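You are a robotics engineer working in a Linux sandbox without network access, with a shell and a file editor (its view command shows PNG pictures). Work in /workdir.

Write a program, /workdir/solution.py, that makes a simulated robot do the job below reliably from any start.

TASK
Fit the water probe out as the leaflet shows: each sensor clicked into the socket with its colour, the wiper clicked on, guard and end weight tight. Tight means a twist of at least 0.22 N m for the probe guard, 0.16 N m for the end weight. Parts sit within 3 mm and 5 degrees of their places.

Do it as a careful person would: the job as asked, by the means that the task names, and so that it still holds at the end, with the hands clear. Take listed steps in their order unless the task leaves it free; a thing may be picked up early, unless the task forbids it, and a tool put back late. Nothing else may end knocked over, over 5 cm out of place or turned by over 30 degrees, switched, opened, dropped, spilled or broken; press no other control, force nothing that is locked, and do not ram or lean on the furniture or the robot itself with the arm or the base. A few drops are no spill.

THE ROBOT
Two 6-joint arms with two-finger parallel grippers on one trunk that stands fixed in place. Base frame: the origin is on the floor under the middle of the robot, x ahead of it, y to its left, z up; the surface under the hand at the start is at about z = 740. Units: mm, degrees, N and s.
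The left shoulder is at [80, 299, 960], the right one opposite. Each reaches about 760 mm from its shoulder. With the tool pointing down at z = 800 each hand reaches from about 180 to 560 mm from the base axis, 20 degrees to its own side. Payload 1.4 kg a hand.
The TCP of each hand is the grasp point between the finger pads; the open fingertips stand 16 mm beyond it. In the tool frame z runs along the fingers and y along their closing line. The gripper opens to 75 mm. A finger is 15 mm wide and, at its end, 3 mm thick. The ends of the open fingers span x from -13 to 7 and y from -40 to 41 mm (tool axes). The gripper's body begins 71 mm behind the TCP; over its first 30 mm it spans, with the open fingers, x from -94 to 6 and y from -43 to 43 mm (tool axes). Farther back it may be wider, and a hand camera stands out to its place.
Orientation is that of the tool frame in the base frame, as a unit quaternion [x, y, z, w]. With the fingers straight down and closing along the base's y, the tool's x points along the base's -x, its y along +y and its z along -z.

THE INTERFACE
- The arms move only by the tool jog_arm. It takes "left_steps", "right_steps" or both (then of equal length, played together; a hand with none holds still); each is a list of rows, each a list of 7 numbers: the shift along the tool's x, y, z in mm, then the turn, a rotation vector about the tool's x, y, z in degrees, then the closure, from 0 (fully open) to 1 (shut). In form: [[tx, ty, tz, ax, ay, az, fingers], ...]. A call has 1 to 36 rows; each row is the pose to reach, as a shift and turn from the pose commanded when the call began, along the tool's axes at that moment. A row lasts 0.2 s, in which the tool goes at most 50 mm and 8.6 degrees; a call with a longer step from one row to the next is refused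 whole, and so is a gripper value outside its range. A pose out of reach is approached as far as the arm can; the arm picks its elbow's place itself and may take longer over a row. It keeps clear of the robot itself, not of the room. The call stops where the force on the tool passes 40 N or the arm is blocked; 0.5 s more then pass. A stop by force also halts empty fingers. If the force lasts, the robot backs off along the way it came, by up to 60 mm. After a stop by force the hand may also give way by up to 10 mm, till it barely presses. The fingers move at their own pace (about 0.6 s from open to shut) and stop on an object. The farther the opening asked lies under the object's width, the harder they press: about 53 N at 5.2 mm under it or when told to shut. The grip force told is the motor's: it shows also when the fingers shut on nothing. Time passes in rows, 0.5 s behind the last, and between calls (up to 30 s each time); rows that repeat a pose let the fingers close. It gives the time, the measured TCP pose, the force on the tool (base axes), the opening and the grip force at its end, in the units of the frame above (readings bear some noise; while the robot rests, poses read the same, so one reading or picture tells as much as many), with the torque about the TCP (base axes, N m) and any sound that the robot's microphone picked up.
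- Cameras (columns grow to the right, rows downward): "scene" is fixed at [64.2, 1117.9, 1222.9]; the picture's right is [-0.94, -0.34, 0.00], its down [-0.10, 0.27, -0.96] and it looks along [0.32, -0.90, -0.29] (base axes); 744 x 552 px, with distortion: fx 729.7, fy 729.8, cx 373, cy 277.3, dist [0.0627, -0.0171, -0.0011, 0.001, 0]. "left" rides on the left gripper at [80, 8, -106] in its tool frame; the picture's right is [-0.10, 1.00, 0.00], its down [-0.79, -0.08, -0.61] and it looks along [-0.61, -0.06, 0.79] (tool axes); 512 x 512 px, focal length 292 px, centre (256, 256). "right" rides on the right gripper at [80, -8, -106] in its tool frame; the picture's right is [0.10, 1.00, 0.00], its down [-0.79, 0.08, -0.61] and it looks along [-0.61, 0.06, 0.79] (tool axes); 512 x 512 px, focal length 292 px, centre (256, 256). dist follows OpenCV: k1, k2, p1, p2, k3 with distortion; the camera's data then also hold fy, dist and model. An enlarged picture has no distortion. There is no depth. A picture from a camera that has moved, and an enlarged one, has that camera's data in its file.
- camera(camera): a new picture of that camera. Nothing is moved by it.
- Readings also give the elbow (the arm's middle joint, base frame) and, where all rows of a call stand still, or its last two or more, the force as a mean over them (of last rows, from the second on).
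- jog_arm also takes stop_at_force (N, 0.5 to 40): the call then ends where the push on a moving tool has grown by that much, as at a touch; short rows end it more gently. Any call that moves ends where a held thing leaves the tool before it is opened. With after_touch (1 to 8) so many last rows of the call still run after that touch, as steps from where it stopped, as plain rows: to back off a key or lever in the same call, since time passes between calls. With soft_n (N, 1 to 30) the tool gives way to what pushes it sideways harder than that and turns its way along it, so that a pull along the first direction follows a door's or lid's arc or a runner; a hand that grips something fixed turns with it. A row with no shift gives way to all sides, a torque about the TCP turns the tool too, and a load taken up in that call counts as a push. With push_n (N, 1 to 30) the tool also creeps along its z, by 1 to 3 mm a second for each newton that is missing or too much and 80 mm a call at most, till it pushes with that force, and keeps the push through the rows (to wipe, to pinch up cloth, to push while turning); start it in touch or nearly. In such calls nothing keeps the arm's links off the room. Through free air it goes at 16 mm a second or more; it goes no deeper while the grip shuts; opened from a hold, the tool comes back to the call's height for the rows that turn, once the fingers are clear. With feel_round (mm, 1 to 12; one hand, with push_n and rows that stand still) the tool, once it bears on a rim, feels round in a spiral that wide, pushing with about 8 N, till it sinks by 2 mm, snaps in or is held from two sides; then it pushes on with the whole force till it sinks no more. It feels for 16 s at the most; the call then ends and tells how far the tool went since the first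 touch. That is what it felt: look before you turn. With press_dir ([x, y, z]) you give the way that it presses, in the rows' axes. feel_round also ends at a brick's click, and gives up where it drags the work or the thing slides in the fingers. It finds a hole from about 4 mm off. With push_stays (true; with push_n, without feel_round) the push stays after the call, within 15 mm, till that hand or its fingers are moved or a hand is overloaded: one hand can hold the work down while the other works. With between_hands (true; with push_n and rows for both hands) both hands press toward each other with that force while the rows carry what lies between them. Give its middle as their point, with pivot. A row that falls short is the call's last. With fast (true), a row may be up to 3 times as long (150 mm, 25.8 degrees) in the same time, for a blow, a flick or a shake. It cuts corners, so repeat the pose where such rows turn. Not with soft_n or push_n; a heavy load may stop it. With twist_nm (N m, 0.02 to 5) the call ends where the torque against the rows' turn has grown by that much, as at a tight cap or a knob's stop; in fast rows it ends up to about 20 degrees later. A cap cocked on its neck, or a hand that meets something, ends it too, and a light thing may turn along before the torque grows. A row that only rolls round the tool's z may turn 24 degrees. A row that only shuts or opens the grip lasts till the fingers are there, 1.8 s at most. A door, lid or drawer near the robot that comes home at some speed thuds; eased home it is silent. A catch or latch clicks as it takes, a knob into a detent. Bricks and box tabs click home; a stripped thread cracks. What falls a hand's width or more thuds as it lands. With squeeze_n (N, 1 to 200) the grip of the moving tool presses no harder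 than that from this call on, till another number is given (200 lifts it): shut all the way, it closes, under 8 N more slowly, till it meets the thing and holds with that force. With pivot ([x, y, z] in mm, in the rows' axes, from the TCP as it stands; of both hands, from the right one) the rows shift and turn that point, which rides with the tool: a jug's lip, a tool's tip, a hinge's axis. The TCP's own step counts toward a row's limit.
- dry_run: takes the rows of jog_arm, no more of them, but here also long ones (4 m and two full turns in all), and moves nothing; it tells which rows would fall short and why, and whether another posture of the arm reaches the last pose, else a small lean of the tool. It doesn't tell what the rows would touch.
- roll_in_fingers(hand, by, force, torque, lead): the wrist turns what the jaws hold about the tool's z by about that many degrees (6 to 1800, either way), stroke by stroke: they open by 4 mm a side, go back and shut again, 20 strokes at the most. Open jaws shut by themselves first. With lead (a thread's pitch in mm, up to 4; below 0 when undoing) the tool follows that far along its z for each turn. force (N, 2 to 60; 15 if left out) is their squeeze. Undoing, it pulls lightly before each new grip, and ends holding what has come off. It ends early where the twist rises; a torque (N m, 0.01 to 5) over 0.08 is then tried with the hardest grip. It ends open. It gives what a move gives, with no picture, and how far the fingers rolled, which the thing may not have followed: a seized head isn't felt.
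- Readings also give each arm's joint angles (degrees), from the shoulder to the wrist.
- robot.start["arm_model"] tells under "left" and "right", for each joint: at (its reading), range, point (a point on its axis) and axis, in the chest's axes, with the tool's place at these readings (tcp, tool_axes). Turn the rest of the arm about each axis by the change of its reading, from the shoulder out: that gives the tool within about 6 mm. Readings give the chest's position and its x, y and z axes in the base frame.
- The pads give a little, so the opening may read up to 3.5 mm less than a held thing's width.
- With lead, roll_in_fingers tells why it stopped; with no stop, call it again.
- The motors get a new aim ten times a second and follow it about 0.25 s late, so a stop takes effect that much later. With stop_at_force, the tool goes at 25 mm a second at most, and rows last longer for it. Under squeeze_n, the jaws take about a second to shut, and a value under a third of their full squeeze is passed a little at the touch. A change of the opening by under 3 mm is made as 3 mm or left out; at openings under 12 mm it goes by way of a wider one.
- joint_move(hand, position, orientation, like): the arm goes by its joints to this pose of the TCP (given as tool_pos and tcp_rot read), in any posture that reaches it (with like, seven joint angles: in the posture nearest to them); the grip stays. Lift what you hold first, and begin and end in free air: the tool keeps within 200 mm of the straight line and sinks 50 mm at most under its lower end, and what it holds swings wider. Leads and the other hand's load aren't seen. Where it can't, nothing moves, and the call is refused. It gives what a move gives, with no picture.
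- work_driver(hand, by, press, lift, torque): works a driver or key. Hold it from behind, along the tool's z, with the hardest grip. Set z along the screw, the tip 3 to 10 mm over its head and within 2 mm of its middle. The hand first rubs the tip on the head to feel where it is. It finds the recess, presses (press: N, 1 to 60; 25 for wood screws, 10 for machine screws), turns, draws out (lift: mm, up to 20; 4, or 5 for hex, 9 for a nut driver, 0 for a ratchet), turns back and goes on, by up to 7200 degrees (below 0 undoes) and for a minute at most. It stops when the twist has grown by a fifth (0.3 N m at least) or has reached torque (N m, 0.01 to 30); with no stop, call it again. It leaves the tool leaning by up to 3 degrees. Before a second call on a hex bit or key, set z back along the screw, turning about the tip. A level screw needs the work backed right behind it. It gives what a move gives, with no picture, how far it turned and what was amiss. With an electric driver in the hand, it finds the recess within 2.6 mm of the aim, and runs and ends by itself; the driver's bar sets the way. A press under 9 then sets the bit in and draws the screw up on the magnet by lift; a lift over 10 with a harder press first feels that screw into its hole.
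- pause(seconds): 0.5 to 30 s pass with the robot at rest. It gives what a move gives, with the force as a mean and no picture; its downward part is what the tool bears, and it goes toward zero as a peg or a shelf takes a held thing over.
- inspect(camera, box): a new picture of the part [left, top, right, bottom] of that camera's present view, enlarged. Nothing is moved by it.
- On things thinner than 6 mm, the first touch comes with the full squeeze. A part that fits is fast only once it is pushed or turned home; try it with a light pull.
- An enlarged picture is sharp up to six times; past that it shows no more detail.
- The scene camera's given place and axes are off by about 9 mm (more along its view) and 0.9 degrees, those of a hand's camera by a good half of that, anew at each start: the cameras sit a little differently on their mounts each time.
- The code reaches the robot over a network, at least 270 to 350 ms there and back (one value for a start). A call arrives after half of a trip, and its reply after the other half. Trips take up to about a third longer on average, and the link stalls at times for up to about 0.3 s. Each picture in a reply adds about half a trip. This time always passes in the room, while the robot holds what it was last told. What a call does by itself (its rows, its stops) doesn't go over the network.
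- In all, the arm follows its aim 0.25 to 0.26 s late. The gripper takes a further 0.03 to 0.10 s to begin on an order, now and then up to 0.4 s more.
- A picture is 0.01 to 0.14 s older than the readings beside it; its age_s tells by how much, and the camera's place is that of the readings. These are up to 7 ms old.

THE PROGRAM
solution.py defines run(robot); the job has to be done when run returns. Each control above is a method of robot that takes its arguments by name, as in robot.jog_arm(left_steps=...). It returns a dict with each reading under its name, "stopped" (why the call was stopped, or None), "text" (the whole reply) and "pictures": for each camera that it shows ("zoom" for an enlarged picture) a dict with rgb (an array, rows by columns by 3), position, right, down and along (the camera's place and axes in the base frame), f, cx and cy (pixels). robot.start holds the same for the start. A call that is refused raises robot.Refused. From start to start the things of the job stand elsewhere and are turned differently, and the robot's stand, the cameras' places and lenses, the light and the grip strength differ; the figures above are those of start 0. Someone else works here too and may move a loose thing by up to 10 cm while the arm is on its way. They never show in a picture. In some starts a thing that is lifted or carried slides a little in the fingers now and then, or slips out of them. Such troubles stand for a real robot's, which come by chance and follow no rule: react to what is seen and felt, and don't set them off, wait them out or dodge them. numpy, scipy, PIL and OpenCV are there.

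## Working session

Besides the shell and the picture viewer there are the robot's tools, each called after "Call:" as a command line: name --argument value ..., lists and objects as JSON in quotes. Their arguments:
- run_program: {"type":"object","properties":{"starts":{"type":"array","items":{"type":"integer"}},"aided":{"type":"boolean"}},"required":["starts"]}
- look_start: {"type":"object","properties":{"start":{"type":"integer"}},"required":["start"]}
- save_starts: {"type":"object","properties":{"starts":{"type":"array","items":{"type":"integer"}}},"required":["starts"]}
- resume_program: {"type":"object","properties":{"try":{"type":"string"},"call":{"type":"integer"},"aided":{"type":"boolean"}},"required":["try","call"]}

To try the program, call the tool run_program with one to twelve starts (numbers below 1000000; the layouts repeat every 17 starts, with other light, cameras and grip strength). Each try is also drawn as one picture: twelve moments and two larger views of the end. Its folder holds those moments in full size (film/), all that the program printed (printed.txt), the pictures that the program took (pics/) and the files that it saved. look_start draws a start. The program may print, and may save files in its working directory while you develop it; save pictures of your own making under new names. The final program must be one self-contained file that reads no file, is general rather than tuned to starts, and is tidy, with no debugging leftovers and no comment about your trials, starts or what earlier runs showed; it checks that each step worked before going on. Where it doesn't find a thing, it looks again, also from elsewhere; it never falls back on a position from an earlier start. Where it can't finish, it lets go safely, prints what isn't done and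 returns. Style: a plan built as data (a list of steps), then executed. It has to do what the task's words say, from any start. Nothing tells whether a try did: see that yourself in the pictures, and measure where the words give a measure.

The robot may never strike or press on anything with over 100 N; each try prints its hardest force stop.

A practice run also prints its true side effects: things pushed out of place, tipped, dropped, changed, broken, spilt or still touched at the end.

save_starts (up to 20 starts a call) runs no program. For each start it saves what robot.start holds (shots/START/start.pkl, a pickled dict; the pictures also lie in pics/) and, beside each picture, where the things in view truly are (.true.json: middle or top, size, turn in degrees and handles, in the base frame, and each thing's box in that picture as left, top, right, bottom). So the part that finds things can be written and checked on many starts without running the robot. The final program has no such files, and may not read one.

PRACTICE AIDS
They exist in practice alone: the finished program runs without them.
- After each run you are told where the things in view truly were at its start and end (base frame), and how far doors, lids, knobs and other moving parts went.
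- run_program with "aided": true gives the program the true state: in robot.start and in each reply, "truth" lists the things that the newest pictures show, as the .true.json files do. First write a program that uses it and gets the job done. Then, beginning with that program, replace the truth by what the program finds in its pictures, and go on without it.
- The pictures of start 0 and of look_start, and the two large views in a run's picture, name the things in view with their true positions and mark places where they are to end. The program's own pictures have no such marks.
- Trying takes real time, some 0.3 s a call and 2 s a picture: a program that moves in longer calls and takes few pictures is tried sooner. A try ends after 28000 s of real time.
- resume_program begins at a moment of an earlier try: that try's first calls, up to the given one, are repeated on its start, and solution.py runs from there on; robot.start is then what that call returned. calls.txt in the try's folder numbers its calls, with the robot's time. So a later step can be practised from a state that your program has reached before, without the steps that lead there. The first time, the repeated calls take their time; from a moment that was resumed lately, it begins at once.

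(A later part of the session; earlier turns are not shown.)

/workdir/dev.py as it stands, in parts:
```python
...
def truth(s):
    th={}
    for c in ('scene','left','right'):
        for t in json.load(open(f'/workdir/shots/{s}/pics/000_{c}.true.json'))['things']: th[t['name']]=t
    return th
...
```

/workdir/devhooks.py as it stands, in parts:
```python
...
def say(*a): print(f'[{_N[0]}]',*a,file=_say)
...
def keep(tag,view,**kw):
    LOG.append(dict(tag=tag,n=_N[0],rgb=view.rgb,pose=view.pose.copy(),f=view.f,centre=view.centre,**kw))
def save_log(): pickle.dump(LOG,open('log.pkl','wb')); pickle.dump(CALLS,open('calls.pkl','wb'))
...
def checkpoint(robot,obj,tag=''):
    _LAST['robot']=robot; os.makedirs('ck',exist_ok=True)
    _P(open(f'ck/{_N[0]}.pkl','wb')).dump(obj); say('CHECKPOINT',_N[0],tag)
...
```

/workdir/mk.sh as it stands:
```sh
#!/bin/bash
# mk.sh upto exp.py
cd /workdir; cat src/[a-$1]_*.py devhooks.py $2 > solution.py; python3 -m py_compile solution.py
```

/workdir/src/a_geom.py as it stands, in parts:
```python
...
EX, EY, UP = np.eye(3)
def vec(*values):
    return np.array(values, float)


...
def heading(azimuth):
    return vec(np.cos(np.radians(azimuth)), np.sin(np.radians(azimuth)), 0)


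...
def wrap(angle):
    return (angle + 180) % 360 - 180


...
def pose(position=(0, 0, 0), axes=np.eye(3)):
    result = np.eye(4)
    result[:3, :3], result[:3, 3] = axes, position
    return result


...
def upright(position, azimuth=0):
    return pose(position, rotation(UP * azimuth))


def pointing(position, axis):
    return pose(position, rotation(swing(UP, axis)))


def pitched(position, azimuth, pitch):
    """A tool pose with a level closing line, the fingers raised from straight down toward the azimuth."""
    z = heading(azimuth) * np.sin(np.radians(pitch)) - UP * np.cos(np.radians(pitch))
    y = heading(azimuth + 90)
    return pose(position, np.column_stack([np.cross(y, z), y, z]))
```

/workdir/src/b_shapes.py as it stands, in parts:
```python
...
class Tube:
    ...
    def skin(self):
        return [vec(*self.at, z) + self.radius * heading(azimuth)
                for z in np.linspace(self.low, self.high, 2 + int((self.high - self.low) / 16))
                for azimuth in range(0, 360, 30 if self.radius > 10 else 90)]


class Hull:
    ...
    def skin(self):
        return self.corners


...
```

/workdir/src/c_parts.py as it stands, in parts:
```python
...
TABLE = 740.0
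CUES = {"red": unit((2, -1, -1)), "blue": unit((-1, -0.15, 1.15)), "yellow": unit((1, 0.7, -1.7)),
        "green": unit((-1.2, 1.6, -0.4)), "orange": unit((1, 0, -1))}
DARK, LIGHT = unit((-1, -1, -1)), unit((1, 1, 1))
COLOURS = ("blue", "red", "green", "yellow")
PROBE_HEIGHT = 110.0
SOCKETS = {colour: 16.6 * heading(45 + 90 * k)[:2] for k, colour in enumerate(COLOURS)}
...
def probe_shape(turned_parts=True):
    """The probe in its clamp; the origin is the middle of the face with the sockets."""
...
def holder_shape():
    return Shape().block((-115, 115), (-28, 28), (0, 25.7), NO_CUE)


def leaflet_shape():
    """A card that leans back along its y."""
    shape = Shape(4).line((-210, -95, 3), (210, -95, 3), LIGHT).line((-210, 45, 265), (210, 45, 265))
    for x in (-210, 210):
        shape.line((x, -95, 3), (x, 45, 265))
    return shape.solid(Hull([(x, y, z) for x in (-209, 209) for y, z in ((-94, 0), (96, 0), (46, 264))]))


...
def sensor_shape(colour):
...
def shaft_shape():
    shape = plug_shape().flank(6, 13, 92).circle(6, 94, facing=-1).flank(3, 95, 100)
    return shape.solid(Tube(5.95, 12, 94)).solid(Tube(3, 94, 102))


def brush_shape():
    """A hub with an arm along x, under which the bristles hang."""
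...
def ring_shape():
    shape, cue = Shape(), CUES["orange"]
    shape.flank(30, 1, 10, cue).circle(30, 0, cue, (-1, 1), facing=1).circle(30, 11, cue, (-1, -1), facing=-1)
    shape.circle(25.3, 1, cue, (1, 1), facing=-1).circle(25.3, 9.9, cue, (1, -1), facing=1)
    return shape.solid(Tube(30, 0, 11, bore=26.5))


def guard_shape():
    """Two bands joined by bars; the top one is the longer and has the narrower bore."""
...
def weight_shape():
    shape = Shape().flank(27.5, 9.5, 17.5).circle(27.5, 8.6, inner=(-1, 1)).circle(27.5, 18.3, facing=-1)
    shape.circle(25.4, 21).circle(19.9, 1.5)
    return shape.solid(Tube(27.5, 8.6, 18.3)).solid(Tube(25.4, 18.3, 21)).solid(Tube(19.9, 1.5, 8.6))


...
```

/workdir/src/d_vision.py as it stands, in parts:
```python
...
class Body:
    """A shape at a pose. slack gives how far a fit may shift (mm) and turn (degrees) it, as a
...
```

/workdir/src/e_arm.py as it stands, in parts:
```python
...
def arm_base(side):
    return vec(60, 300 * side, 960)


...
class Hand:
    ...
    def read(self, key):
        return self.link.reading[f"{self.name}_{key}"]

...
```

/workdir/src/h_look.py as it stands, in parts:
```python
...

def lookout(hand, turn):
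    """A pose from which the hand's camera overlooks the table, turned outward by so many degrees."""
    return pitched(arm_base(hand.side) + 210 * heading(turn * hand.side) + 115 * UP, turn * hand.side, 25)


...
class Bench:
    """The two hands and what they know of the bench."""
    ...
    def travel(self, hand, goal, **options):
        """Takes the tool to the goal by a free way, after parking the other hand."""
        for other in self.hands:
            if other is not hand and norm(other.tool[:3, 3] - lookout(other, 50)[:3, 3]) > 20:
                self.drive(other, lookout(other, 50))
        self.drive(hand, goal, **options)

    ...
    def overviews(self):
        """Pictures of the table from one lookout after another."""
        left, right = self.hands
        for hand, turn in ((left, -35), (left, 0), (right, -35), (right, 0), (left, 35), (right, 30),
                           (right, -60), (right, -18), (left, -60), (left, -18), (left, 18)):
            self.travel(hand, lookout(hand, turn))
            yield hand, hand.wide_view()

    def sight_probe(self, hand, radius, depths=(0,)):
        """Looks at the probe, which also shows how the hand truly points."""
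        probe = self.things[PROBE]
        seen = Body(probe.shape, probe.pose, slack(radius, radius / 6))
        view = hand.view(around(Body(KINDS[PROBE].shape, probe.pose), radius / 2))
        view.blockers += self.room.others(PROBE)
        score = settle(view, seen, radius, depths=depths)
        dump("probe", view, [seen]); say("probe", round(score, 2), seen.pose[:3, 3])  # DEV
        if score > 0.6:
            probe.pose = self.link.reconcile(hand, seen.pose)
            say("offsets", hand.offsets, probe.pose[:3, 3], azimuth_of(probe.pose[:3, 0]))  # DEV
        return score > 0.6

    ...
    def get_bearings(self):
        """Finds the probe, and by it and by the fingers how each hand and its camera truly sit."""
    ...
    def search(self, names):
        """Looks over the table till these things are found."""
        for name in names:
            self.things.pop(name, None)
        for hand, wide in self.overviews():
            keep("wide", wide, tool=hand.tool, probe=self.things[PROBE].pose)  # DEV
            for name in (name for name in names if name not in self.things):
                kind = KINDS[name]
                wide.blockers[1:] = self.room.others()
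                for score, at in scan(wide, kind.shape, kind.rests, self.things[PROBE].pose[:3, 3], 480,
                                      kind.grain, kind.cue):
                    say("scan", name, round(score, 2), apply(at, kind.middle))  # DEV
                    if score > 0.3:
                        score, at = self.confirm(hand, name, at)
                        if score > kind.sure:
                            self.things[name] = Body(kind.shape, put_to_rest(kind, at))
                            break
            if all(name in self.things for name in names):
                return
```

```bash
cd /workdir && cat > src/g_kit.py <<'E'


# ------------------------------------------------------------------ the things and how they are handled

LEAFLET, HOLDER, PROBE = "leaflet", "sensor holder", "probe"
RING, SHAFT, BRUSH, GUARD, WEIGHT = "bumper ring", "wiper shaft", "wiper brush", "probe guard", "end weight"
SENSORS = [f"{colour} sensor" for colour in COLOURS]


def standing(azimuths=(0,), height=0):
    return [upright(UP * (TABLE + height), azimuth) for azimuth in azimuths]


def lying(radius, length, step):
    return [pointing(UP * (TABLE + radius) - length / 2 * heading(azimuth), heading(azimuth))
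            for azimuth in range(0, 180, step)]


class Grip:
    """A way to hold a part: the point at this height on its axis lies depth beyond the TCP, and the fingers
    are raised by pitch from pointing down the axis. cost tells how much less it is liked than the best."""

    def __init__(self, height, pitch, opening, depth=11.5, azimuth=0, out=0, cost=0):
        self.tool = pitched(vec(out, 0, height), azimuth, pitch) @ pose((-1, 0, -depth))
        self.opening, self.cost = opening, cost


class Kind:
    """A kind of thing. rests are its poses on the table, which a search tries every grain (mm) by the outline
    of its cue."""

    def __init__(self, shape, rests, grain, cue=None):
        self.shape, self.rests, self.grain, self.cue = shape, rests, grain, cue
        self.middle = (shape.skin().min(0) + shape.skin().max(0)) / 2


class Part(Kind):
    """A thing to be fitted. seat is its place on the probe, which it goes into from stroke (mm) higher.
    It can be fitted with any of its grips, and carried with those of carries too. A round part may be
    held and seated at any turn about its axis."""

    def __init__(self, *kind, seat, stroke, width, grips, carries=(), squeeze=200, is_round=True):
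        super().__init__(*kind)
        self.seat, self.stroke, self.width, self.squeeze = seat, stroke, width, squeeze
        self.grips, self.carries = grips, [*grips, *carries]
        self.spins = [upright((0, 0, 0), spin) for spin in (range(0, 360, 10) if is_round else [0])]


def rod(shape, length, cue, socket, height):
    return Part(shape, lying(6, length, 10), 4, cue, seat=pose((*socket, -12)), stroke=12, width=12,
                grips=[Grip(height, pitch, 25, 8, cost=abs(pitch - 48) / 3) for pitch in (48, 40, 58)])


KINDS = {
    PROBE: Kind(probe_shape(False), standing(height=PROBE_HEIGHT), 8, CUES["blue"]),
    LEAFLET: Kind(leaflet_shape(), standing(range(-150, -20, 5)), 12),
    HOLDER: Kind(holder_shape(), standing(range(0, 180, 8)), 9, DARK),
    RING: Part(ring_shape(), standing(), 5, CUES["orange"], seat=pose((0, 0, -25)), stroke=25, width=60, squeeze=8,
               grips=[Grip(8.3, pitch, 75, cost=abs(pitch - 45) / 3) for pitch in (45, 48, 38, 30, 22)],
               carries=[Grip(8.3, pitch, 75) for pitch in (10, -5)]),
    **{name: rod(sensor_shape(colour), 78, CUES[colour], SOCKETS[colour], 66) for name, colour in zip(SENSORS, COLOURS)},
    SHAFT: rod(shaft_shape(), 102, None, (0, 0), 90),
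    BRUSH: Part(brush_shape(), [], 3, None, seat=upright((0, 0, 67.3), 180), stroke=8, width=14, is_round=False,
                grips=[Grip(23, pitch, 34, 11, azimuth, cost=abs(wrap(2 * azimuth)) / 20)
                       for pitch in (48, 58) for azimuth in (0, -15, 15, -30, 30, 180)]
                + [Grip(23, pitch, 46, 11, azimuth, out=7, cost=5) for pitch in (48, 58) for azimuth in (-90, 90)]),
    GUARD: Part(guard_shape(), lying(29, 132, 12) + standing(), 8, DARK, seat=pose((0, 0, -14)), stroke=110, width=58,
                grips=[Grip(height, pitch, 75, 4, cost=abs(pitch - 80) / 4 + height / 20)
                       for height in (15, 114) for pitch in (60, 70, 80, 90, 100)],
                carries=[Grip(height, pitch, 75, 4, cost=abs(height - 80) / 8) for height in (15, 114)
                         for pitch in (-130, -110, -90, -70, -50, 50, 115, 130)]),
    WEIGHT: Part(weight_shape(), standing(), 4, None, seat=pose((0, 0, 109.4)), stroke=8, width=55,
                 grips=[Grip(17, pitch, 75, cost=abs(pitch - 47) / 3) for pitch in (47, 50, 40)],
                 carries=[Grip(17, pitch, 75) for pitch in (30, 15, 0)]),
}
E
cat >> dev.py <<'E'
TN={'bumper ring':'bumper ring','green sensor':'green oxygen sensor','blue sensor':'blue acidity sensor','yellow sensor':'yellow turbidity sensor','red sensor':'red conductivity sensor','wiper shaft':'wiper shaft','wiper brush':'wiper brush','probe guard':'probe guard','end weight':'end weight','sensor holder':'sensor holder','leaflet':'probe leaflet'}
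E
python3 - <<'E'
from dev import *
for s in range(17):
    T=truth(s); print(s,[k for k in TN.values() if k not in T],T.get('probe leaflet',{}).get('centre'),T.get('probe leaflet',{}).get('yaw'), [(T[k]['centre'][:2],T[k]['yaw']) for k in('sensor holder','bumper ring','probe guard','end weight') if k in T])
E
grep -n "probe" t_det.py | head
```

```text
0 ['probe leaflet'] None None [([382.0, 234.0], -117.0), ([564.0, 150.0], 98.0), ([497.0, -343.0], -101.0), ([432.0, -19.0], 49.0)]
1 ['sensor holder', 'probe leaflet'] None None [([406.0, -75.0], -94.0), ([328.0, -255.0], 126.0), ([666.0, -392.0], -179.0)]
2 ['sensor holder', 'probe leaflet'] None None [([405.0, -366.0], 98.0), ([535.0, -234.0], -64.0), ([439.0, -75.0], -114.0)]
3 ['probe leaflet'] None None [([496.0, 163.0], -112.0), ([357.0, -27.0], -64.0), ([627.0, -101.0], 145.0), ([450.0, -197.0], -59.0)]
4 ['probe leaflet'] None None [([479.0, 171.0], -103.0), ([523.0, -282.0], 63.0), ([540.0, -150.0], 82.0), ([657.0, -3.0], 26.0)]
5 ['probe leaflet'] None None [([420.0, 204.0], -103.0), ([458.0, -236.0], -123.0), ([618.0, 14.0], 42.0), ([491.0, -87.0], -93.0)]
6 ['probe leaflet'] None None [([453.0, 166.0], -77.0), ([664.0, 9.0], 36.0), ([489.0, -191.0], -167.0), ([525.0, -362.0], -115.0)]
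7 ['probe leaflet'] None None [([481.0, 205.0], -108.0), ([422.0, -287.0], 90.0), ([592.0, -256.0], 77.0), ([380.0, -189.0], -82.0)]
8 [] [704.0, 75.0, 873.0] -84.0 [([415.0, 222.0], -94.0), ([401.0, 19.0], -25.0), ([360.0, -226.0], 165.0), ([560.0, -245.0], 71.0)]
9 ['probe leaflet'] None None [([393.0, 211.0], -129.0), ([387.0, -39.0], 122.0), ([550.0, -159.0], -170.0), ([622.0, 64.0], 3.0)]
10 ['probe leaflet'] None None [([338.0, 515.0], -67.0), ([528.0, 7.0], 142.0), ([556.0, 227.0], -156.0), ([512.0, 433.0], -138.0)]
11 ['probe leaflet'] None None [([498.0, 222.0], -123.0), ([686.0, -13.0], 112.0), ([526.0, -207.0], 173.0), ([420.0, -316.0], -10.0)]
12 ['probe leaflet'] None None [([456.0, 172.0], -92.0), ([451.0, -437.0], -137.0), ([602.0, -227.0], 50.0), ([447.0, -314.0], -51.0)]
13 ['probe leaflet'] None None [([496.0, 251.0], -86.0), ([342.0, 104.0], -58.0), ([601.0, -195.0], 76.0), ([623.0, -9.0], -38.0)]
14 ['probe leaflet'] None None [([394.0, 515.0], -45.0), ([624.0, 99.0], -109.0), ([568.0, 272.0], 107.0), ([318.0, 211.0], 52.0)]
15 ['probe leaflet'] None None [([485.0, 291.0], -59.0), ([580.0, -181.0], -71.0), ([611.0, -53.0], 21.0), ([371.0, -285.0], -47.0)]
16 ['probe leaflet'] None None [([450.0, 194.0], -82.0), ([603.0, -249.0], 18.0), ([424.0, -241.0], 57.0), ([527.0, -431.0], -124.0)]
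11:K={'probe':(probe_shape(),[upright(UP*850,a) for a in range(0,180,45)],8),
13:   'probe guard':(guard_shape(),lying(29,132,range(0,180,15)),9),
```

```bash
cd /workdir && python3 - <<'E'
p='src/h_look.py'; s=open(p).read()
s=s.replace('''def lookout(hand, turn):
    """A pose from which the hand's camera overlooks the table, turned outward by so many degrees."""
    return pitched(arm_base(hand.side) + 210 * heading(turn * hand.side) + 115 * UP, turn * hand.side, 25)
''','''def lookout(hand, turn, out=210, pitch=25):
    """A pose from which the hand's camera overlooks the table, turned outward by so many degrees."""
    return pitched(arm_base(hand.side) + out * heading(turn * hand.side) + 115 * UP, turn * hand.side, pitch)
''')
s=s.replace('''        for hand, turn in ((left, -35), (left, 0), (right, -35), (right, 0), (left, 35), (right, 30),
                           (right, -60), (right, -18), (left, -60), (left, -18), (left, 18)):
            self.travel(hand, lookout(hand, turn))
''','''        for hand, *place in ((left, -35), (left, 0), (right, -35), (right, 0), (right, -25, 370, 33),
                             (left, -25, 370, 33), (left, 35), (left, 10, 370, 33), (right, 10, 370, 33),
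                             (right, 30), (right, -55, 330, 33), (left, -55, 330, 33)):
            self.travel(hand, lookout(hand, *place))
''')
s=s.replace("if score > kind.sure:","if score > 0.6:")
open(p,'w').write(s)
E
cat > exp8.py <<'E'

def run(robot):
    B=Bench(robot); T={t['name']:t for t in robot.start['truth']}
    try:
        B.get_bearings()
        checkpoint(robot,B)
        for k,(hand,wide) in enumerate(B.overviews()):
            for n,t in _LAST.get('truth',{}).items(): T.setdefault(n,t)
            keep('wide',wide,tool=hand.tool,probe=B.things[PROBE].pose,k=k,side=hand.side)
    except Exception: say(traceback.format_exc())
    LOG.append(dict(tag='truth',T=T))
    save_log()
E
./mk.sh h exp8.py; df -h /workdir | tail -1; du -sh runs
```

```text
/dev/vda        252G  2.4G   79G   3% /
901M	runs
```

Call:
run_program --starts '[17,1,2,20,4,5,6,7,8]' --aided true

```text
start 17: the program ran to its end; ended at 107 s after 67 calls; force stops 0; side effects: none; picture: runs/013_start17/film.png
truly, at the start (base frame, mm): bumper ring middle [564.0, 150.0, 745.0], turned 98.0 degrees; green oxygen sensor middle [425.0, 318.0, 783.0], turned -117.0 degrees; blue acidity sensor middle [409.0, 286.0, 783.0], turned -117.0 degrees; yellow turbidity sensor middle [392.0, 254.0, 783.0], turned -117.0 degrees; red conductivity sensor middle [376.0, 222.0, 783.0], turned -117.0 degrees; wiper shaft middle [360.0, 190.0, 795.0], turned -117.0 degrees; wiper brush middle [338.0, 148.0, 780.0], turned -117.0 degrees; probe guard middle [498.0, -343.0, 769.0], turned -101.0 degrees; end weight middle [432.0, -19.0, 750.0], turned 49.0 degrees; sensor holder middle [382.0, 234.0, 765.0], turned -117.0 degrees; funnel lid middle [535.0,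 505.0, 753.0], turned -90.0 degrees; silicone bung middle [470.0, 565.0, 753.0], turned -90.0 degrees
truly, at the end (base frame, mm): bumper ring middle [564.0, 150.0, 745.0], turned 98.0 degrees; green oxygen sensor middle [425.0, 318.0, 783.0], turned -117.0 degrees; blue acidity sensor middle [409.0, 286.0, 783.0], turned -117.0 degrees; yellow turbidity sensor middle [392.0, 254.0, 783.0], turned -117.0 degrees; red conductivity sensor middle [376.0, 222.0, 783.0], turned -117.0 degrees; wiper shaft middle [360.0, 190.0, 795.0], turned -117.0 degrees; wiper brush middle [338.0, 148.0, 780.0], turned -117.0 degrees; probe guard middle [498.0, -343.0, 769.0], turned -101.0 degrees; end weight middle [432.0, -19.0, 750.0], turned 49.0 degrees; sensor holder middle [382.0, 234.0, 765.0], turned -117.0 degrees

start 1: the program ran to its end; ended at 106 s after 67 calls; force stops 0; side effects: none; picture: runs/013_start1/film.png
truly, at the start (base frame, mm): bumper ring middle [406.0, -75.0, 745.0], turned -94.0 degrees; green oxygen sensor middle [581.0, 258.0, 783.0], turned -111.0 degrees; blue acidity sensor middle [568.0, 225.0, 783.0], turned -111.0 degrees; yellow turbidity sensor middle [555.0, 191.0, 783.0], turned -111.0 degrees; red conductivity sensor middle [542.0, 158.0, 783.0], turned -111.0 degrees; wiper shaft middle [529.0, 124.0, 795.0], turned -111.0 degrees; wiper brush middle [512.0, 81.0, 780.0], turned -111.0 degrees; probe guard middle [328.0, -255.0, 769.0], turned 126.0 degrees; end weight middle [666.0, -392.0, 750.0], turned -179.0 degrees; silicone bung middle [470.0, 465.0, 753.0], turned -90.0 degrees; filter funnel middle [540.0, 525.0, 779.0], turned -90.0 degrees; funnel lid middle [535.0, 405.0, 753.0], turned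 -90.0 degrees; suction flask middle [505.0, 647.0, 795.0], turned -90.0 degrees
truly, at the end (base frame, mm): bumper ring middle [406.0, -75.0, 745.0], turned -94.0 degrees; green oxygen sensor middle [581.0, 258.0, 783.0], turned -111.0 degrees; blue acidity sensor middle [568.0, 225.0, 783.0], turned -111.0 degrees; yellow turbidity sensor middle [555.0, 191.0, 783.0], turned -111.0 degrees; red conductivity sensor middle [542.0, 158.0, 783.0], turned -111.0 degrees; wiper shaft middle [529.0, 124.0, 795.0], turned -111.0 degrees; wiper brush middle [512.0, 81.0, 780.0], turned -111.0 degrees; probe guard middle [328.0, -255.0, 769.0], turned 126.0 degrees; end weight middle [666.0, -392.0, 750.0], turned -179.0 degrees

start 2: the program ran to its end; ended at 111 s after 67 calls; force stops 0; side effects: none; picture: runs/013_start2/film.png
truly, at the start (base frame, mm): bumper ring middle [405.0, -366.0, 745.0], turned 98.0 degrees; green oxygen sensor middle [593.0, 307.0, 783.0], turned -117.0 degrees; blue acidity sensor middle [577.0, 275.0, 783.0], turned -117.0 degrees; yellow turbidity sensor middle [561.0, 242.0, 783.0], turned -117.0 degrees; red conductivity sensor middle [545.0, 210.0, 783.0], turned -117.0 degrees; wiper shaft middle [528.0, 178.0, 795.0], turned -117.0 degrees; wiper brush middle [508.0, 136.0, 780.0], turned -117.0 degrees; probe guard middle [535.0, -234.0, 769.0], turned -64.0 degrees; end weight middle [439.0, -75.0, 750.0], turned -114.0 degrees; silicone bung middle [520.0, 565.0, 753.0], turned -90.0 degrees; funnel lid middle [585.0, 505.0, 753.0], turned -90.0 degrees; filter funnel middle [590.0, 625.0, 779.0], turned -90.0 degrees
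truly, at the end (base frame, mm): bumper ring middle [405.0, -366.0, 745.0], turned 98.0 degrees; green oxygen sensor middle [593.0, 307.0, 783.0], turned -117.0 degrees; blue acidity sensor middle [577.0, 275.0, 783.0], turned -117.0 degrees; yellow turbidity sensor middle [561.0, 242.0, 783.0], turned -117.0 degrees; red conductivity sensor middle [545.0, 210.0, 783.0], turned -117.0 degrees; wiper shaft middle [528.0, 178.0, 795.0], turned -117.0 degrees; wiper brush middle [508.0, 136.0, 780.0], turned -117.0 degrees; probe guard middle [535.0, -234.0, 769.0], turned -64.0 degrees; end weight middle [439.0, -75.0, 750.0], turned -114.0 degrees

start 20: the program ran to its end; ended at 108 s after 67 calls; force stops 0; side effects: none; picture: runs/013_start20/film.png
truly, at the start (base frame, mm): bumper ring middle [357.0, -27.0, 745.0], turned -64.0 degrees; green oxygen sensor middle [531.0, 250.0, 783.0], turned -112.0 degrees; blue acidity sensor middle [517.0, 217.0, 783.0], turned -112.0 degrees; yellow turbidity sensor middle [504.0, 184.0, 783.0], turned -112.0 degrees; red conductivity sensor middle [490.0, 150.0, 783.0], turned -112.0 degrees; wiper shaft middle [477.0, 117.0, 795.0], turned -112.0 degrees; wiper brush middle [460.0, 74.0, 780.0], turned -112.0 degrees; probe guard middle [627.0, -101.0, 769.0], turned 145.0 degrees; end weight middle [450.0, -197.0, 750.0], turned -59.0 degrees; silicone bung middle [470.0, 515.0, 753.0], turned -90.0 degrees; filter funnel middle [540.0, 575.0, 779.0], turned -90.0 degrees; funnel lid middle [535.0, 455.0, 753.0], turned -90.0 degrees; suction flask middle [505.0, 697.0, 795.0], turned -90.0 degrees; sensor holder middle [496.0, 163.0, 765.0], turned -112.0 degrees
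truly, at the end (base frame, mm): bumper ring middle [357.0, -27.0, 745.0], turned -64.0 degrees; green oxygen sensor middle [531.0, 250.0, 783.0], turned -112.0 degrees; blue acidity sensor middle [517.0, 217.0, 783.0], turned -112.0 degrees; yellow turbidity sensor middle [504.0, 184.0, 783.0], turned -112.0 degrees; red conductivity sensor middle [490.0, 150.0, 783.0], turned -112.0 degrees; wiper shaft middle [477.0, 117.0, 795.0], turned -112.0 degrees; wiper brush middle [460.0, 74.0, 780.0], turned -112.0 degrees; probe guard middle [627.0, -101.0, 769.0], turned 145.0 degrees; end weight middle [450.0, -197.0, 750.0], turned -59.0 degrees; sensor holder middle [496.0, 163.0, 765.0], turned -112.0 degrees

start 4: the program ran to its end; ended at 111 s after 67 calls; force stops 0; side effects: none; picture: runs/013_start4/film.png
truly, at the start (base frame, mm): bumper ring middle [523.0, -282.0, 745.0], turned 63.0 degrees; green oxygen sensor middle [500.0, 262.0, 783.0], turned -103.0 degrees; blue acidity sensor middle [492.0, 227.0, 783.0], turned -103.0 degrees; yellow turbidity sensor middle [484.0, 192.0, 783.0], turned -103.0 degrees; red conductivity sensor middle [476.0, 157.0, 783.0], turned -103.0 degrees; wiper shaft middle [468.0, 122.0, 795.0], turned -103.0 degrees; wiper brush middle [457.0, 76.0, 780.0], turned -103.0 degrees; probe guard middle [540.0, -150.0, 769.0], turned 82.0 degrees; end weight middle [657.0, -3.0, 750.0], turned 26.0 degrees; sensor holder middle [479.0, 171.0, 765.0], turned -103.0 degrees; funnel lid middle [585.0, 555.0, 753.0], turned -90.0 degrees
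truly, at the end (base frame, mm): bumper ring middle [523.0, -282.0, 745.0], turned 63.0 degrees; blue acidity sensor middle [492.0, 227.0, 783.0], turned -103.0 degrees; yellow turbidity sensor middle [484.0, 192.0, 783.0], turned -103.0 degrees; red conductivity sensor middle [476.0, 157.0, 783.0], turned -103.0 degrees; wiper shaft middle [468.0, 122.0, 795.0], turned -103.0 degrees; wiper brush middle [457.0, 76.0, 780.0], turned -103.0 degrees; probe guard middle [540.0, -150.0, 769.0], turned 82.0 degrees; end weight middle [657.0, -3.0, 750.0], turned 26.0 degrees; sensor holder middle [479.0, 171.0, 765.0], turned -103.0 degrees

start 5: the program ran to its end; ended at 107 s after 67 calls; force stops 0; side effects: none; picture: runs/013_start5/film.png
truly, at the start (base frame, mm): bumper ring middle [458.0, -236.0, 745.0], turned -123.0 degrees; green oxygen sensor middle [441.0, 296.0, 783.0], turned -103.0 degrees; blue acidity sensor middle [433.0, 261.0, 783.0], turned -103.0 degrees; yellow turbidity sensor middle [425.0, 226.0, 783.0], turned -103.0 degrees; red conductivity sensor middle [417.0, 191.0, 783.0], turned -103.0 degrees; wiper shaft middle [408.0, 156.0, 795.0], turned -103.0 degrees; wiper brush middle [397.0, 110.0, 780.0], turned -103.0 degrees; probe guard middle [618.0, 14.0, 769.0], turned 42.0 degrees; end weight middle [491.0, -87.0, 750.0], turned -93.0 degrees; silicone bung middle [470.0, 665.0, 753.0], turned -90.0 degrees; funnel lid middle [535.0, 605.0, 753.0], turned -90.0 degrees; sensor holder middle [420.0, 204.0, 765.0], turned -103.0 degrees; filter funnel middle [540.0, 725.0, 779.0], turned -90.0 degrees
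truly, at the end (base frame, mm): bumper ring middle [458.0, -236.0, 745.0], turned -123.0 degrees; green oxygen sensor middle [441.0, 296.0, 783.0], turned -103.0 degrees; blue acidity sensor middle [433.0, 261.0, 783.0], turned -103.0 degrees; yellow turbidity sensor middle [425.0, 226.0, 783.0], turned -103.0 degrees; red conductivity sensor middle [417.0, 191.0, 783.0], turned -103.0 degrees; wiper shaft middle [408.0, 156.0, 795.0], turned -103.0 degrees; wiper brush middle [397.0, 110.0, 780.0], turned -103.0 degrees; probe guard middle [618.0, 14.0, 769.0], turned 42.0 degrees; end weight middle [491.0, -87.0, 750.0], turned -93.0 degrees; sensor holder middle [420.0, 204.0, 765.0], turned -103.0 degrees

start 6: the program ran to its end; ended at 110 s after 67 calls; force stops 0; side effects: none; picture: runs/013_start6/film.png
truly, at the start (base frame, mm): bumper ring middle [664.0, 9.0, 745.0], turned 36.0 degrees; green oxygen sensor middle [432.0, 258.0, 783.0], turned -77.0 degrees; blue acidity sensor middle [440.0, 223.0, 783.0], turned -77.0 degrees; yellow turbidity sensor middle [448.0, 188.0, 783.0], turned -77.0 degrees; red conductivity sensor middle [456.0, 153.0, 783.0], turned -77.0 degrees; wiper shaft middle [464.0, 117.0, 795.0], turned -77.0 degrees; wiper brush middle [474.0, 72.0, 780.0], turned -77.0 degrees; probe guard middle [489.0, -191.0, 769.0], turned -167.0 degrees; end weight middle [525.0, -362.0, 750.0], turned -115.0 degrees; sensor holder middle [453.0, 166.0, 765.0], turned -77.0 degrees
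truly, at the end (base frame, mm): bumper ring middle [664.0, 9.0, 745.0], turned 36.0 degrees; green oxygen sensor middle [432.0, 258.0, 783.0], turned -77.0 degrees; blue acidity sensor middle [440.0, 223.0, 783.0], turned -77.0 degrees; yellow turbidity sensor middle [448.0, 188.0, 783.0], turned -77.0 degrees; red conductivity sensor middle [456.0, 153.0, 783.0], turned -77.0 degrees; wiper shaft middle [464.0, 117.0, 795.0], turned -77.0 degrees; wiper brush middle [474.0, 72.0, 780.0], turned -77.0 degrees; probe guard middle [489.0, -191.0, 769.0], turned -167.0 degrees; end weight middle [525.0, -362.0, 750.0], turned -115.0 degrees; sensor holder middle [453.0, 166.0, 765.0], turned -77.0 degrees

start 7: the program ran to its end; ended at 108 s after 67 calls; force stops 0; side effects: none; picture: runs/013_start7/film.png
truly, at the start (base frame, mm): bumper ring middle [422.0, -287.0, 745.0], turned 90.0 degrees; green oxygen sensor middle [511.0, 294.0, 783.0], turned -108.0 degrees; blue acidity sensor middle [500.0, 260.0, 783.0], turned -108.0 degrees; yellow turbidity sensor middle [488.0, 225.0, 783.0], turned -108.0 degrees; red conductivity sensor middle [477.0, 191.0, 783.0], turned -108.0 degrees; wiper shaft middle [466.0, 157.0, 795.0], turned -108.0 degrees; wiper brush middle [451.0, 113.0, 780.0], turned -108.0 degrees; probe guard middle [592.0, -256.0, 769.0], turned 77.0 degrees; end weight middle [380.0, -189.0, 750.0], turned -82.0 degrees; silicone bung middle [470.0, 565.0, 753.0], turned -90.0 degrees; funnel lid middle [535.0, 505.0, 753.0], turned -90.0 degrees; filter funnel middle [540.0, 625.0, 779.0], turned -90.0 degrees; sensor holder middle [481.0, 205.0, 765.0], turned -108.0 degrees; suction flask middle [505.0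, 747.0, 795.0], turned -90.0 degrees
truly, at the end (base frame, mm): bumper ring middle [422.0, -287.0, 745.0], turned 90.0 degrees; green oxygen sensor middle [511.0, 294.0, 783.0], turned -108.0 degrees; blue acidity sensor middle [500.0, 260.0, 783.0], turned -108.0 degrees; yellow turbidity sensor middle [488.0, 225.0, 783.0], turned -108.0 degrees; red conductivity sensor middle [477.0, 191.0, 783.0], turned -108.0 degrees; wiper shaft middle [466.0, 157.0, 795.0], turned -108.0 degrees; wiper brush middle [451.0, 113.0, 780.0], turned -108.0 degrees; probe guard middle [592.0, -256.0, 769.0], turned 77.0 degrees; end weight middle [380.0, -189.0, 750.0], turned -82.0 degrees; sensor holder middle [481.0, 205.0, 765.0], turned -108.0 degrees

start 8: the program ran to its end; ended at 115 s after 72 calls; force stops 0; side effects: none; picture: runs/013_start8/film.png
truly, at the start (base frame, mm): bumper ring middle [401.0, 19.0, 745.0], turned -25.0 degrees; green oxygen sensor middle [421.0, 316.0, 783.0], turned -94.0 degrees; blue acidity sensor middle [419.0, 280.0, 783.0], turned -94.0 degrees; yellow turbidity sensor middle [416.0, 244.0, 783.0], turned -94.0 degrees; red conductivity sensor middle [414.0, 208.0, 783.0], turned -94.0 degrees; wiper shaft middle [411.0, 172.0, 795.0], turned -94.0 degrees; wiper brush middle [408.0, 126.0, 780.0], turned -94.0 degrees; probe guard middle [360.0, -226.0, 769.0], turned 165.0 degrees; end weight middle [560.0, -245.0, 750.0], turned 71.0 degrees; sensor holder middle [415.0, 222.0, 765.0], turned -94.0 degrees; probe leaflet middle [704.0, 75.0, 873.0], turned -84.0 degrees
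truly, at the end (base frame, mm): bumper ring middle [401.0, 19.0, 745.0], turned -25.0 degrees; green oxygen sensor middle [421.0, 316.0, 783.0], turned -94.0 degrees; blue acidity sensor middle [419.0, 280.0, 783.0], turned -94.0 degrees; yellow turbidity sensor middle [416.0, 244.0, 783.0], turned -94.0 degrees; red conductivity sensor middle [414.0, 208.0, 783.0], turned -94.0 degrees; wiper shaft middle [411.0, 172.0, 795.0], turned -94.0 degrees; wiper brush middle [408.0, 126.0, 780.0], turned -94.0 degrees; probe guard middle [360.0, -226.0, 769.0], turned 165.0 degrees; end weight middle [560.0, -245.0, 750.0], turned 71.0 degrees; sensor holder middle [415.0, 222.0, 765.0], turned -94.0 degrees
```

Call:
run_program --starts '[9,10,11,12,13,14,15,16]' --aided true

```text
start 9: the program ran to its end; ended at 109 s after 67 calls; force stops 0; side effects: none; picture: runs/014_start9/film.png
truly, at the start (base frame, mm): bumper ring middle [387.0, -39.0, 745.0], turned 122.0 degrees; green oxygen sensor middle [452.0, 284.0, 783.0], turned -129.0 degrees; blue acidity sensor middle [429.0, 256.0, 783.0], turned -129.0 degrees; yellow turbidity sensor middle [407.0, 228.0, 783.0], turned -129.0 degrees; red conductivity sensor middle [384.0, 200.0, 783.0], turned -129.0 degrees; wiper shaft middle [361.0, 172.0, 795.0], turned -129.0 degrees; wiper brush middle [332.0, 136.0, 780.0], turned -129.0 degrees; probe guard middle [550.0, -159.0, 769.0], turned -170.0 degrees; end weight middle [622.0, 64.0, 750.0], turned 3.0 degrees; sensor holder middle [393.0, 211.0, 765.0], turned -129.0 degrees
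truly, at the end (base frame, mm): bumper ring middle [387.0, -39.0, 745.0], turned 122.0 degrees; green oxygen sensor middle [452.0, 284.0, 783.0], turned -129.0 degrees; blue acidity sensor middle [429.0, 256.0, 783.0], turned -129.0 degrees; yellow turbidity sensor middle [407.0, 228.0, 783.0], turned -129.0 degrees; red conductivity sensor middle [384.0, 200.0, 783.0], turned -129.0 degrees; wiper shaft middle [361.0, 172.0, 795.0], turned -129.0 degrees; wiper brush middle [332.0, 136.0, 780.0], turned -129.0 degrees; probe guard middle [550.0, -159.0, 769.0], turned -170.0 degrees; end weight middle [622.0, 64.0, 750.0], turned 3.0 degrees; sensor holder middle [393.0, 211.0, 765.0], turned -129.0 degrees

start 10: the program ran to its end; ended at 97 s after 61 calls; force stops 0; side effects: none; picture: runs/014_start10/film.png
truly, at the start (base frame, mm): bumper ring middle [528.0, 7.0, 745.0], turned 142.0 degrees; green oxygen sensor middle [302.0, 602.0, 783.0], turned -67.0 degrees; blue acidity sensor middle [316.0, 569.0, 783.0], turned -67.0 degrees; yellow turbidity sensor middle [330.0, 536.0, 783.0], turned -67.0 degrees; red conductivity sensor middle [344.0, 502.0, 783.0], turned -67.0 degrees; wiper shaft middle [357.0, 469.0, 795.0], turned -67.0 degrees; wiper brush middle [376.0, 426.0, 780.0], turned -67.0 degrees; probe guard middle [556.0, 227.0, 769.0], turned -156.0 degrees; end weight middle [512.0, 433.0, 750.0], turned -138.0 degrees; sensor holder middle [338.0, 515.0, 765.0], turned -67.0 degrees; funnel lid middle [92.0, 665.0, 753.0], turned -45.0 degrees; silicone bung middle [4.0, 661.0, 753.0], turned -45.0 degrees
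truly, at the end (base frame, mm): bumper ring middle [528.0, 7.0, 745.0], turned 142.0 degrees; green oxygen sensor middle [302.0, 602.0, 783.0], turned -67.0 degrees; blue acidity sensor middle [316.0, 569.0, 783.0], turned -67.0 degrees; yellow turbidity sensor middle [330.0, 536.0, 783.0], turned -67.0 degrees; red conductivity sensor middle [344.0, 502.0, 783.0], turned -67.0 degrees; wiper shaft middle [357.0, 469.0, 795.0], turned -67.0 degrees; wiper brush middle [376.0, 426.0, 780.0], turned -67.0 degrees; probe guard middle [556.0, 227.0, 769.0], turned -156.0 degrees; end weight middle [512.0, 433.0, 750.0], turned -138.0 degrees

start 11: the program ran to its end; ended at 106 s after 67 calls; force stops 0; side effects: none; picture: runs/014_start11/film.png
truly, at the start (base frame, mm): bumper ring middle [686.0, -13.0, 745.0], turned 112.0 degrees; green oxygen sensor middle [550.0, 300.0, 783.0], turned -123.0 degrees; blue acidity sensor middle [530.0, 270.0, 783.0], turned -123.0 degrees; yellow turbidity sensor middle [510.0, 240.0, 783.0], turned -123.0 degrees; red conductivity sensor middle [491.0, 210.0, 783.0], turned -123.0 degrees; wiper shaft middle [471.0, 180.0, 795.0], turned -123.0 degrees; wiper brush middle [445.0, 141.0, 780.0], turned -123.0 degrees; probe guard middle [526.0, -207.0, 769.0], turned 173.0 degrees; end weight middle [420.0, -316.0, 750.0], turned -10.0 degrees; silicone bung middle [520.0, 515.0, 753.0], turned -90.0 degrees; filter funnel middle [590.0, 575.0, 779.0], turned -90.0 degrees; funnel lid middle [585.0, 455.0, 753.0], turned -90.0 degrees; sensor holder middle [498.0, 222.0, 765.0], turned -123.0 degrees; suction flask middle [555.0, 697.0, 795.0], turned -90.0 degrees
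truly, at the end (base frame, mm): bumper ring middle [686.0, -13.0, 745.0], turned 112.0 degrees; yellow turbidity sensor middle [510.0, 240.0, 783.0], turned -123.0 degrees; red conductivity sensor middle [491.0, 210.0, 783.0], turned -123.0 degrees; wiper shaft middle [471.0, 180.0, 795.0], turned -123.0 degrees; wiper brush middle [445.0, 141.0, 780.0], turned -123.0 degrees; probe guard middle [526.0, -207.0, 769.0], turned 173.0 degrees; end weight middle [420.0, -316.0, 750.0], turned -10.0 degrees; sensor holder middle [498.0, 222.0, 765.0], turned -123.0 degrees

start 12: the program ran to its end; ended at 106 s after 67 calls; force stops 0; side effects: none; picture: runs/014_start12/film.png
truly, at the start (base frame, mm): bumper ring middle [451.0, -437.0, 745.0], turned -137.0 degrees; green oxygen sensor middle [459.0, 266.0, 783.0], turned -92.0 degrees; blue acidity sensor middle [458.0, 230.0, 783.0], turned -92.0 degrees; yellow turbidity sensor middle [457.0, 194.0, 783.0], turned -92.0 degrees; red conductivity sensor middle [455.0, 158.0, 783.0], turned -92.0 degrees; wiper shaft middle [454.0, 122.0, 795.0], turned -92.0 degrees; wiper brush middle [452.0, 75.0, 780.0], turned -92.0 degrees; probe guard middle [602.0, -227.0, 769.0], turned 50.0 degrees; end weight middle [447.0, -314.0, 750.0], turned -51.0 degrees; silicone bung middle [520.0, 515.0, 753.0], turned -90.0 degrees; funnel lid middle [585.0, 455.0, 753.0], turned -90.0 degrees; sensor holder middle [456.0, 172.0, 765.0], turned -92.0 degrees; filter funnel middle [590.0, 575.0, 779.0], turned -90.0 degrees; suction flask middle [555.0, 697.0, 795.0], turned -90.0 degrees
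truly, at the end (base frame, mm): bumper ring middle [451.0, -437.0, 745.0], turned -137.0 degrees; green oxygen sensor middle [459.0, 266.0, 783.0], turned -92.0 degrees; blue acidity sensor middle [458.0, 230.0, 783.0], turned -92.0 degrees; yellow turbidity sensor middle [457.0, 194.0, 783.0], turned -92.0 degrees; red conductivity sensor middle [455.0, 158.0, 783.0], turned -92.0 degrees; wiper shaft middle [454.0, 122.0, 795.0], turned -92.0 degrees; wiper brush middle [452.0, 75.0, 780.0], turned -92.0 degrees; probe guard middle [602.0, -227.0, 769.0], turned 50.0 degrees; end weight middle [447.0, -314.0, 750.0], turned -51.0 degrees; sensor holder middle [456.0, 172.0, 765.0], turned -92.0 degrees

start 13: the program ran to its end; ended at 110 s after 67 calls; force stops 0; side effects: none; picture: runs/014_start13/film.png
truly, at the start (base frame, mm): bumper ring middle [342.0, 104.0, 745.0], turned -58.0 degrees; green oxygen sensor middle [490.0, 345.0, 783.0], turned -86.0 degrees; blue acidity sensor middle [492.0, 309.0, 783.0], turned -86.0 degrees; yellow turbidity sensor middle [495.0, 273.0, 783.0], turned -86.0 degrees; red conductivity sensor middle [497.0, 237.0, 783.0], turned -86.0 degrees; wiper shaft middle [500.0, 201.0, 795.0], turned -86.0 degrees; wiper brush middle [503.0, 155.0, 780.0], turned -86.0 degrees; probe guard middle [601.0, -195.0, 769.0], turned 76.0 degrees; end weight middle [623.0, -9.0, 750.0], turned -38.0 degrees; silicone bung middle [470.0, 615.0, 753.0], turned -90.0 degrees; funnel lid middle [535.0, 555.0, 753.0], turned -90.0 degrees; filter funnel middle [540.0, 675.0, 779.0], turned -90.0 degrees; sensor holder middle [496.0, 251.0, 765.0], turned -86.0 degrees
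truly, at the end (base frame, mm): bumper ring middle [342.0, 104.0, 745.0], turned -58.0 degrees; green oxygen sensor middle [490.0, 345.0, 783.0], turned -86.0 degrees; blue acidity sensor middle [492.0, 309.0, 783.0], turned -86.0 degrees; yellow turbidity sensor middle [495.0, 273.0, 783.0], turned -86.0 degrees; red conductivity sensor middle [497.0, 237.0, 783.0], turned -86.0 degrees; wiper shaft middle [500.0, 201.0, 795.0], turned -86.0 degrees; wiper brush middle [503.0, 155.0, 780.0], turned -86.0 degrees; probe guard middle [601.0, -195.0, 769.0], turned 76.0 degrees; end weight middle [623.0, -9.0, 750.0], turned -38.0 degrees

start 14: the program ran to its end; ended at 101 s after 62 calls; force stops 0; side effects: none; picture: runs/014_start14/film.png
truly, at the start (base frame, mm): bumper ring middle [624.0, 99.0, 745.0], turned -109.0 degrees; green oxygen sensor middle [327.0, 582.0, 783.0], turned -45.0 degrees; blue acidity sensor middle [353.0, 556.0, 783.0], turned -45.0 degrees; yellow turbidity sensor middle [378.0, 531.0, 783.0], turned -45.0 degrees; red conductivity sensor middle [404.0, 505.0, 783.0], turned -45.0 degrees; wiper shaft middle [429.0, 480.0, 795.0], turned -45.0 degrees; wiper brush middle [462.0, 447.0, 780.0], turned -45.0 degrees; probe guard middle [568.0, 272.0, 769.0], turned 107.0 degrees; end weight middle [318.0, 211.0, 750.0], turned 52.0 degrees; funnel lid middle [92.0, 735.0, 753.0], turned -45.0 degrees; silicone bung middle [4.0, 732.0, 753.0], turned -45.0 degrees; sensor holder middle [394.0, 515.0, 765.0], turned -45.0 degrees; filter funnel middle [11.0, 824.0, 779.0], turned -45.0 degrees
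truly, at the end (base frame, mm): bumper ring middle [624.0, 99.0, 745.0], turned -109.0 degrees; green oxygen sensor middle [327.0, 582.0, 783.0], turned -45.0 degrees; blue acidity sensor middle [353.0, 556.0, 783.0], turned -45.0 degrees; yellow turbidity sensor middle [378.0, 531.0, 783.0], turned -45.0 degrees; red conductivity sensor middle [404.0, 505.0, 783.0], turned -45.0 degrees; wiper shaft middle [429.0, 480.0, 795.0], turned -45.0 degrees; wiper brush middle [462.0, 447.0, 780.0], turned -45.0 degrees; probe guard middle [568.0, 272.0, 769.0], turned 107.0 degrees; end weight middle [318.0, 211.0, 750.0], turned 52.0 degrees

start 15: the program ran to its end; ended at 107 s after 67 calls; force stops 0; side effects: none; picture: runs/014_start15/film.png
truly, at the start (base frame, mm): bumper ring middle [580.0, -181.0, 745.0], turned -71.0 degrees; green oxygen sensor middle [436.0, 372.0, 783.0], turned -59.0 degrees; blue acidity sensor middle [455.0, 341.0, 783.0], turned -59.0 degrees; yellow turbidity sensor middle [474.0, 310.0, 783.0], turned -59.0 degrees; red conductivity sensor middle [493.0, 279.0, 783.0], turned -59.0 degrees; wiper shaft middle [511.0, 249.0, 795.0], turned -59.0 degrees; wiper brush middle [536.0, 209.0, 780.0], turned -59.0 degrees; probe guard middle [611.0, -53.0, 769.0], turned 21.0 degrees; end weight middle [371.0, -285.0, 750.0], turned -47.0 degrees; silicone bung middle [520.0, 615.0, 753.0], turned -90.0 degrees; sensor holder middle [485.0, 291.0, 765.0], turned -59.0 degrees; funnel lid middle [585.0, 555.0, 753.0], turned -90.0 degrees
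truly, at the end (base frame, mm): bumper ring middle [580.0, -181.0, 745.0], turned -71.0 degrees; green oxygen sensor middle [436.0, 372.0, 783.0], turned -59.0 degrees; blue acidity sensor middle [455.0, 341.0, 783.0], turned -59.0 degrees; yellow turbidity sensor middle [474.0, 310.0, 783.0], turned -59.0 degrees; red conductivity sensor middle [493.0, 279.0, 783.0], turned -59.0 degrees; wiper shaft middle [511.0, 249.0, 795.0], turned -59.0 degrees; wiper brush middle [536.0, 209.0, 780.0], turned -59.0 degrees; probe guard middle [611.0, -53.0, 769.0], turned 21.0 degrees; end weight middle [371.0, -285.0, 750.0], turned -47.0 degrees

start 16: the program ran to its end; ended at 107 s after 67 calls; force stops 0; side effects: none; picture: runs/014_start16/film.png
truly, at the start (base frame, mm): bumper ring middle [603.0, -249.0, 745.0], turned 18.0 degrees; green oxygen sensor middle [437.0, 287.0, 783.0], turned -82.0 degrees; blue acidity sensor middle [442.0, 251.0, 783.0], turned -82.0 degrees; yellow turbidity sensor middle [447.0, 215.0, 783.0], turned -82.0 degrees; red conductivity sensor middle [451.0, 180.0, 783.0], turned -82.0 degrees; wiper shaft middle [456.0, 144.0, 795.0], turned -82.0 degrees; wiper brush middle [462.0, 98.0, 780.0], turned -82.0 degrees; probe guard middle [424.0, -241.0, 769.0], turned 57.0 degrees; end weight middle [527.0, -431.0, 750.0], turned -124.0 degrees; silicone bung middle [520.0, 515.0, 753.0], turned -90.0 degrees; sensor holder middle [450.0, 194.0, 765.0], turned -82.0 degrees; funnel lid middle [585.0, 455.0, 753.0], turned -90.0 degrees; filter funnel middle [590.0, 575.0, 779.0], turned -90.0 degrees; suction flask middle [555.0, 697.0, 795.0], turned -90.0 degrees
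truly, at the end (base frame, mm): bumper ring middle [603.0, -249.0, 745.0], turned 18.0 degrees; green oxygen sensor middle [437.0, 287.0, 783.0], turned -82.0 degrees; blue acidity sensor middle [442.0, 251.0, 783.0], turned -82.0 degrees; yellow turbidity sensor middle [447.0, 215.0, 783.0], turned -82.0 degrees; red conductivity sensor middle [451.0, 180.0, 783.0], turned -82.0 degrees; wiper shaft middle [456.0, 144.0, 795.0], turned -82.0 degrees; wiper brush middle [462.0, 98.0, 780.0], turned -82.0 degrees; probe guard middle [424.0, -241.0, 769.0], turned 57.0 degrees; end weight middle [527.0, -431.0, 750.0], turned -124.0 degrees; sensor holder middle [450.0, 194.0, 765.0], turned -82.0 degrees
```

```bash
cd /workdir && cat >> dev.py <<'E'
RUN={0:'013_start17',3:'013_start20',**{k:f'013_start{k}' for k in (1,2,4,5,6,7,8)},**{k:f'014_start{k}' for k in range(9,17)}}
def dataset(s): 
    L=pickle.load(open(f'/workdir/runs/{RUN[s]}/log.pkl','rb')); return L[:-1],L[-1]['T']
E
cat >> devhooks.py <<'E'
TN={'bumper ring':'bumper ring','green sensor':'green oxygen sensor','blue sensor':'blue acidity sensor','yellow sensor':'yellow turbidity sensor','red sensor':'red conductivity sensor','wiper shaft':'wiper shaft','wiper brush':'wiper brush','probe guard':'probe guard','end weight':'end weight','sensor holder':'sensor holder','leaflet':'probe leaflet'}
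def from_truth(T):
    out={}
    for n,tn in TN.items():
        if tn not in T: continue
        t=T[tn]; c=vec(*t['centre'])
        if n==GUARD and t['tilt']>45: at=pointing(c-66*heading(t['yaw']),heading(t['yaw']))
        else: at=upright((c[0],c[1],t['foot_top_z'][0]),t['yaw'])
        out[n]=Body(KINDS[n].shape,at)
    return out
E
cat > /tmp/t.py <<'E'
import sys; sys.path.insert(0,'/workdir')
from dev import *
for s in range(17):
    L,T=dataset(s); P=L[0]['probe']; lf=T.get('probe leaflet',{})
    say=open(f'/workdir/runs/{RUN[s]}/say.txt').read()
    sc=[l.split()[2] for l in say.split('\n') if l.split()[1:2]==['probe']]
    print(s,len(L),P[:2,3].round(),round(np.degrees(np.arctan2(P[1,0],P[0,0])),1),lf.get('centre'),lf.get('yaw'),'Trace' in say,' '.join(sc))
E
python3 /tmp/t.py
```

```text
0 12 [516.   6.] 89.8 None None False 0.89 0.99 0.89 0.98 0.89 0.97 0.93 0.97
1 12 [512. -91.] 89.9 None None False 0.93 0.97 0.93 0.95 0.85 0.95 0.91 0.91
2 12 [559.   9.] 89.7 None None False 0.88 0.98 0.92 0.99 0.95 0.98 0.95 0.93
3 12 [505. -46.] 89.6 None None False 0.93 0.96 0.9 0.94 0.94 0.94 0.97 0.94
4 12 [556.  60.] 89.9 None None False 0.95 0.98 0.95 0.97 0.93 0.96 0.92 0.96
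5 12 [510. 105.] 89.8 None None False 0.86 0.9 0.9 0.96 0.85 0.93 0.94 0.95
6 12 [551. -38.] 89.9 None None False 0.89 0.94 0.92 0.97 0.95 0.97 0.96 0.96
7 12 [515.   9.] 89.7 [742.0, 85.0, 873.0] -94.0 False 0.93 0.9 0.94 0.93 0.94 0.92 0.94 0.96
8 12 [501.  10.] 90.4 [704.0, 75.0, 873.0] -84.0 False 0.91 0.98 0.96 0.95 0.87 0.93 0.91 0.89
9 12 [508. 116.] 90.3 None None False 0.92 0.96 0.93 0.97 0.86 0.97 0.92 0.94
10 12 [421. 305.] 135.6 [700.0, 493.0, 873.0] -46.0 False 0.9 0.88 0.96 0.93 0.94
11 12 [559. -42.] 89.8 None None False 0.87 0.87 0.93 0.95 0.88 0.96 0.93 0.95
12 12 [566. -40.] 90.0 None None False 0.91 0.84 0.91 0.97 0.93 0.98 0.94 0.93
13 12 [516.  59.] 89.5 None None False 0.91 0.92 0.95 0.94 0.9 0.96 0.95 0.89
14 12 [428. 367.] 135.6 [626.0, 589.0, 873.0] -34.0 False 0.87 0.95 0.98 0.93
15 12 [564.  57.] 89.6 None None False 0.89 0.89 0.94 0.97 0.87 0.95 0.95 0.93
16 12 [560. -42.] 89.7 None None False 0.87 0.95 0.9 0.97 0.88 0.96 0.94 0.97
```

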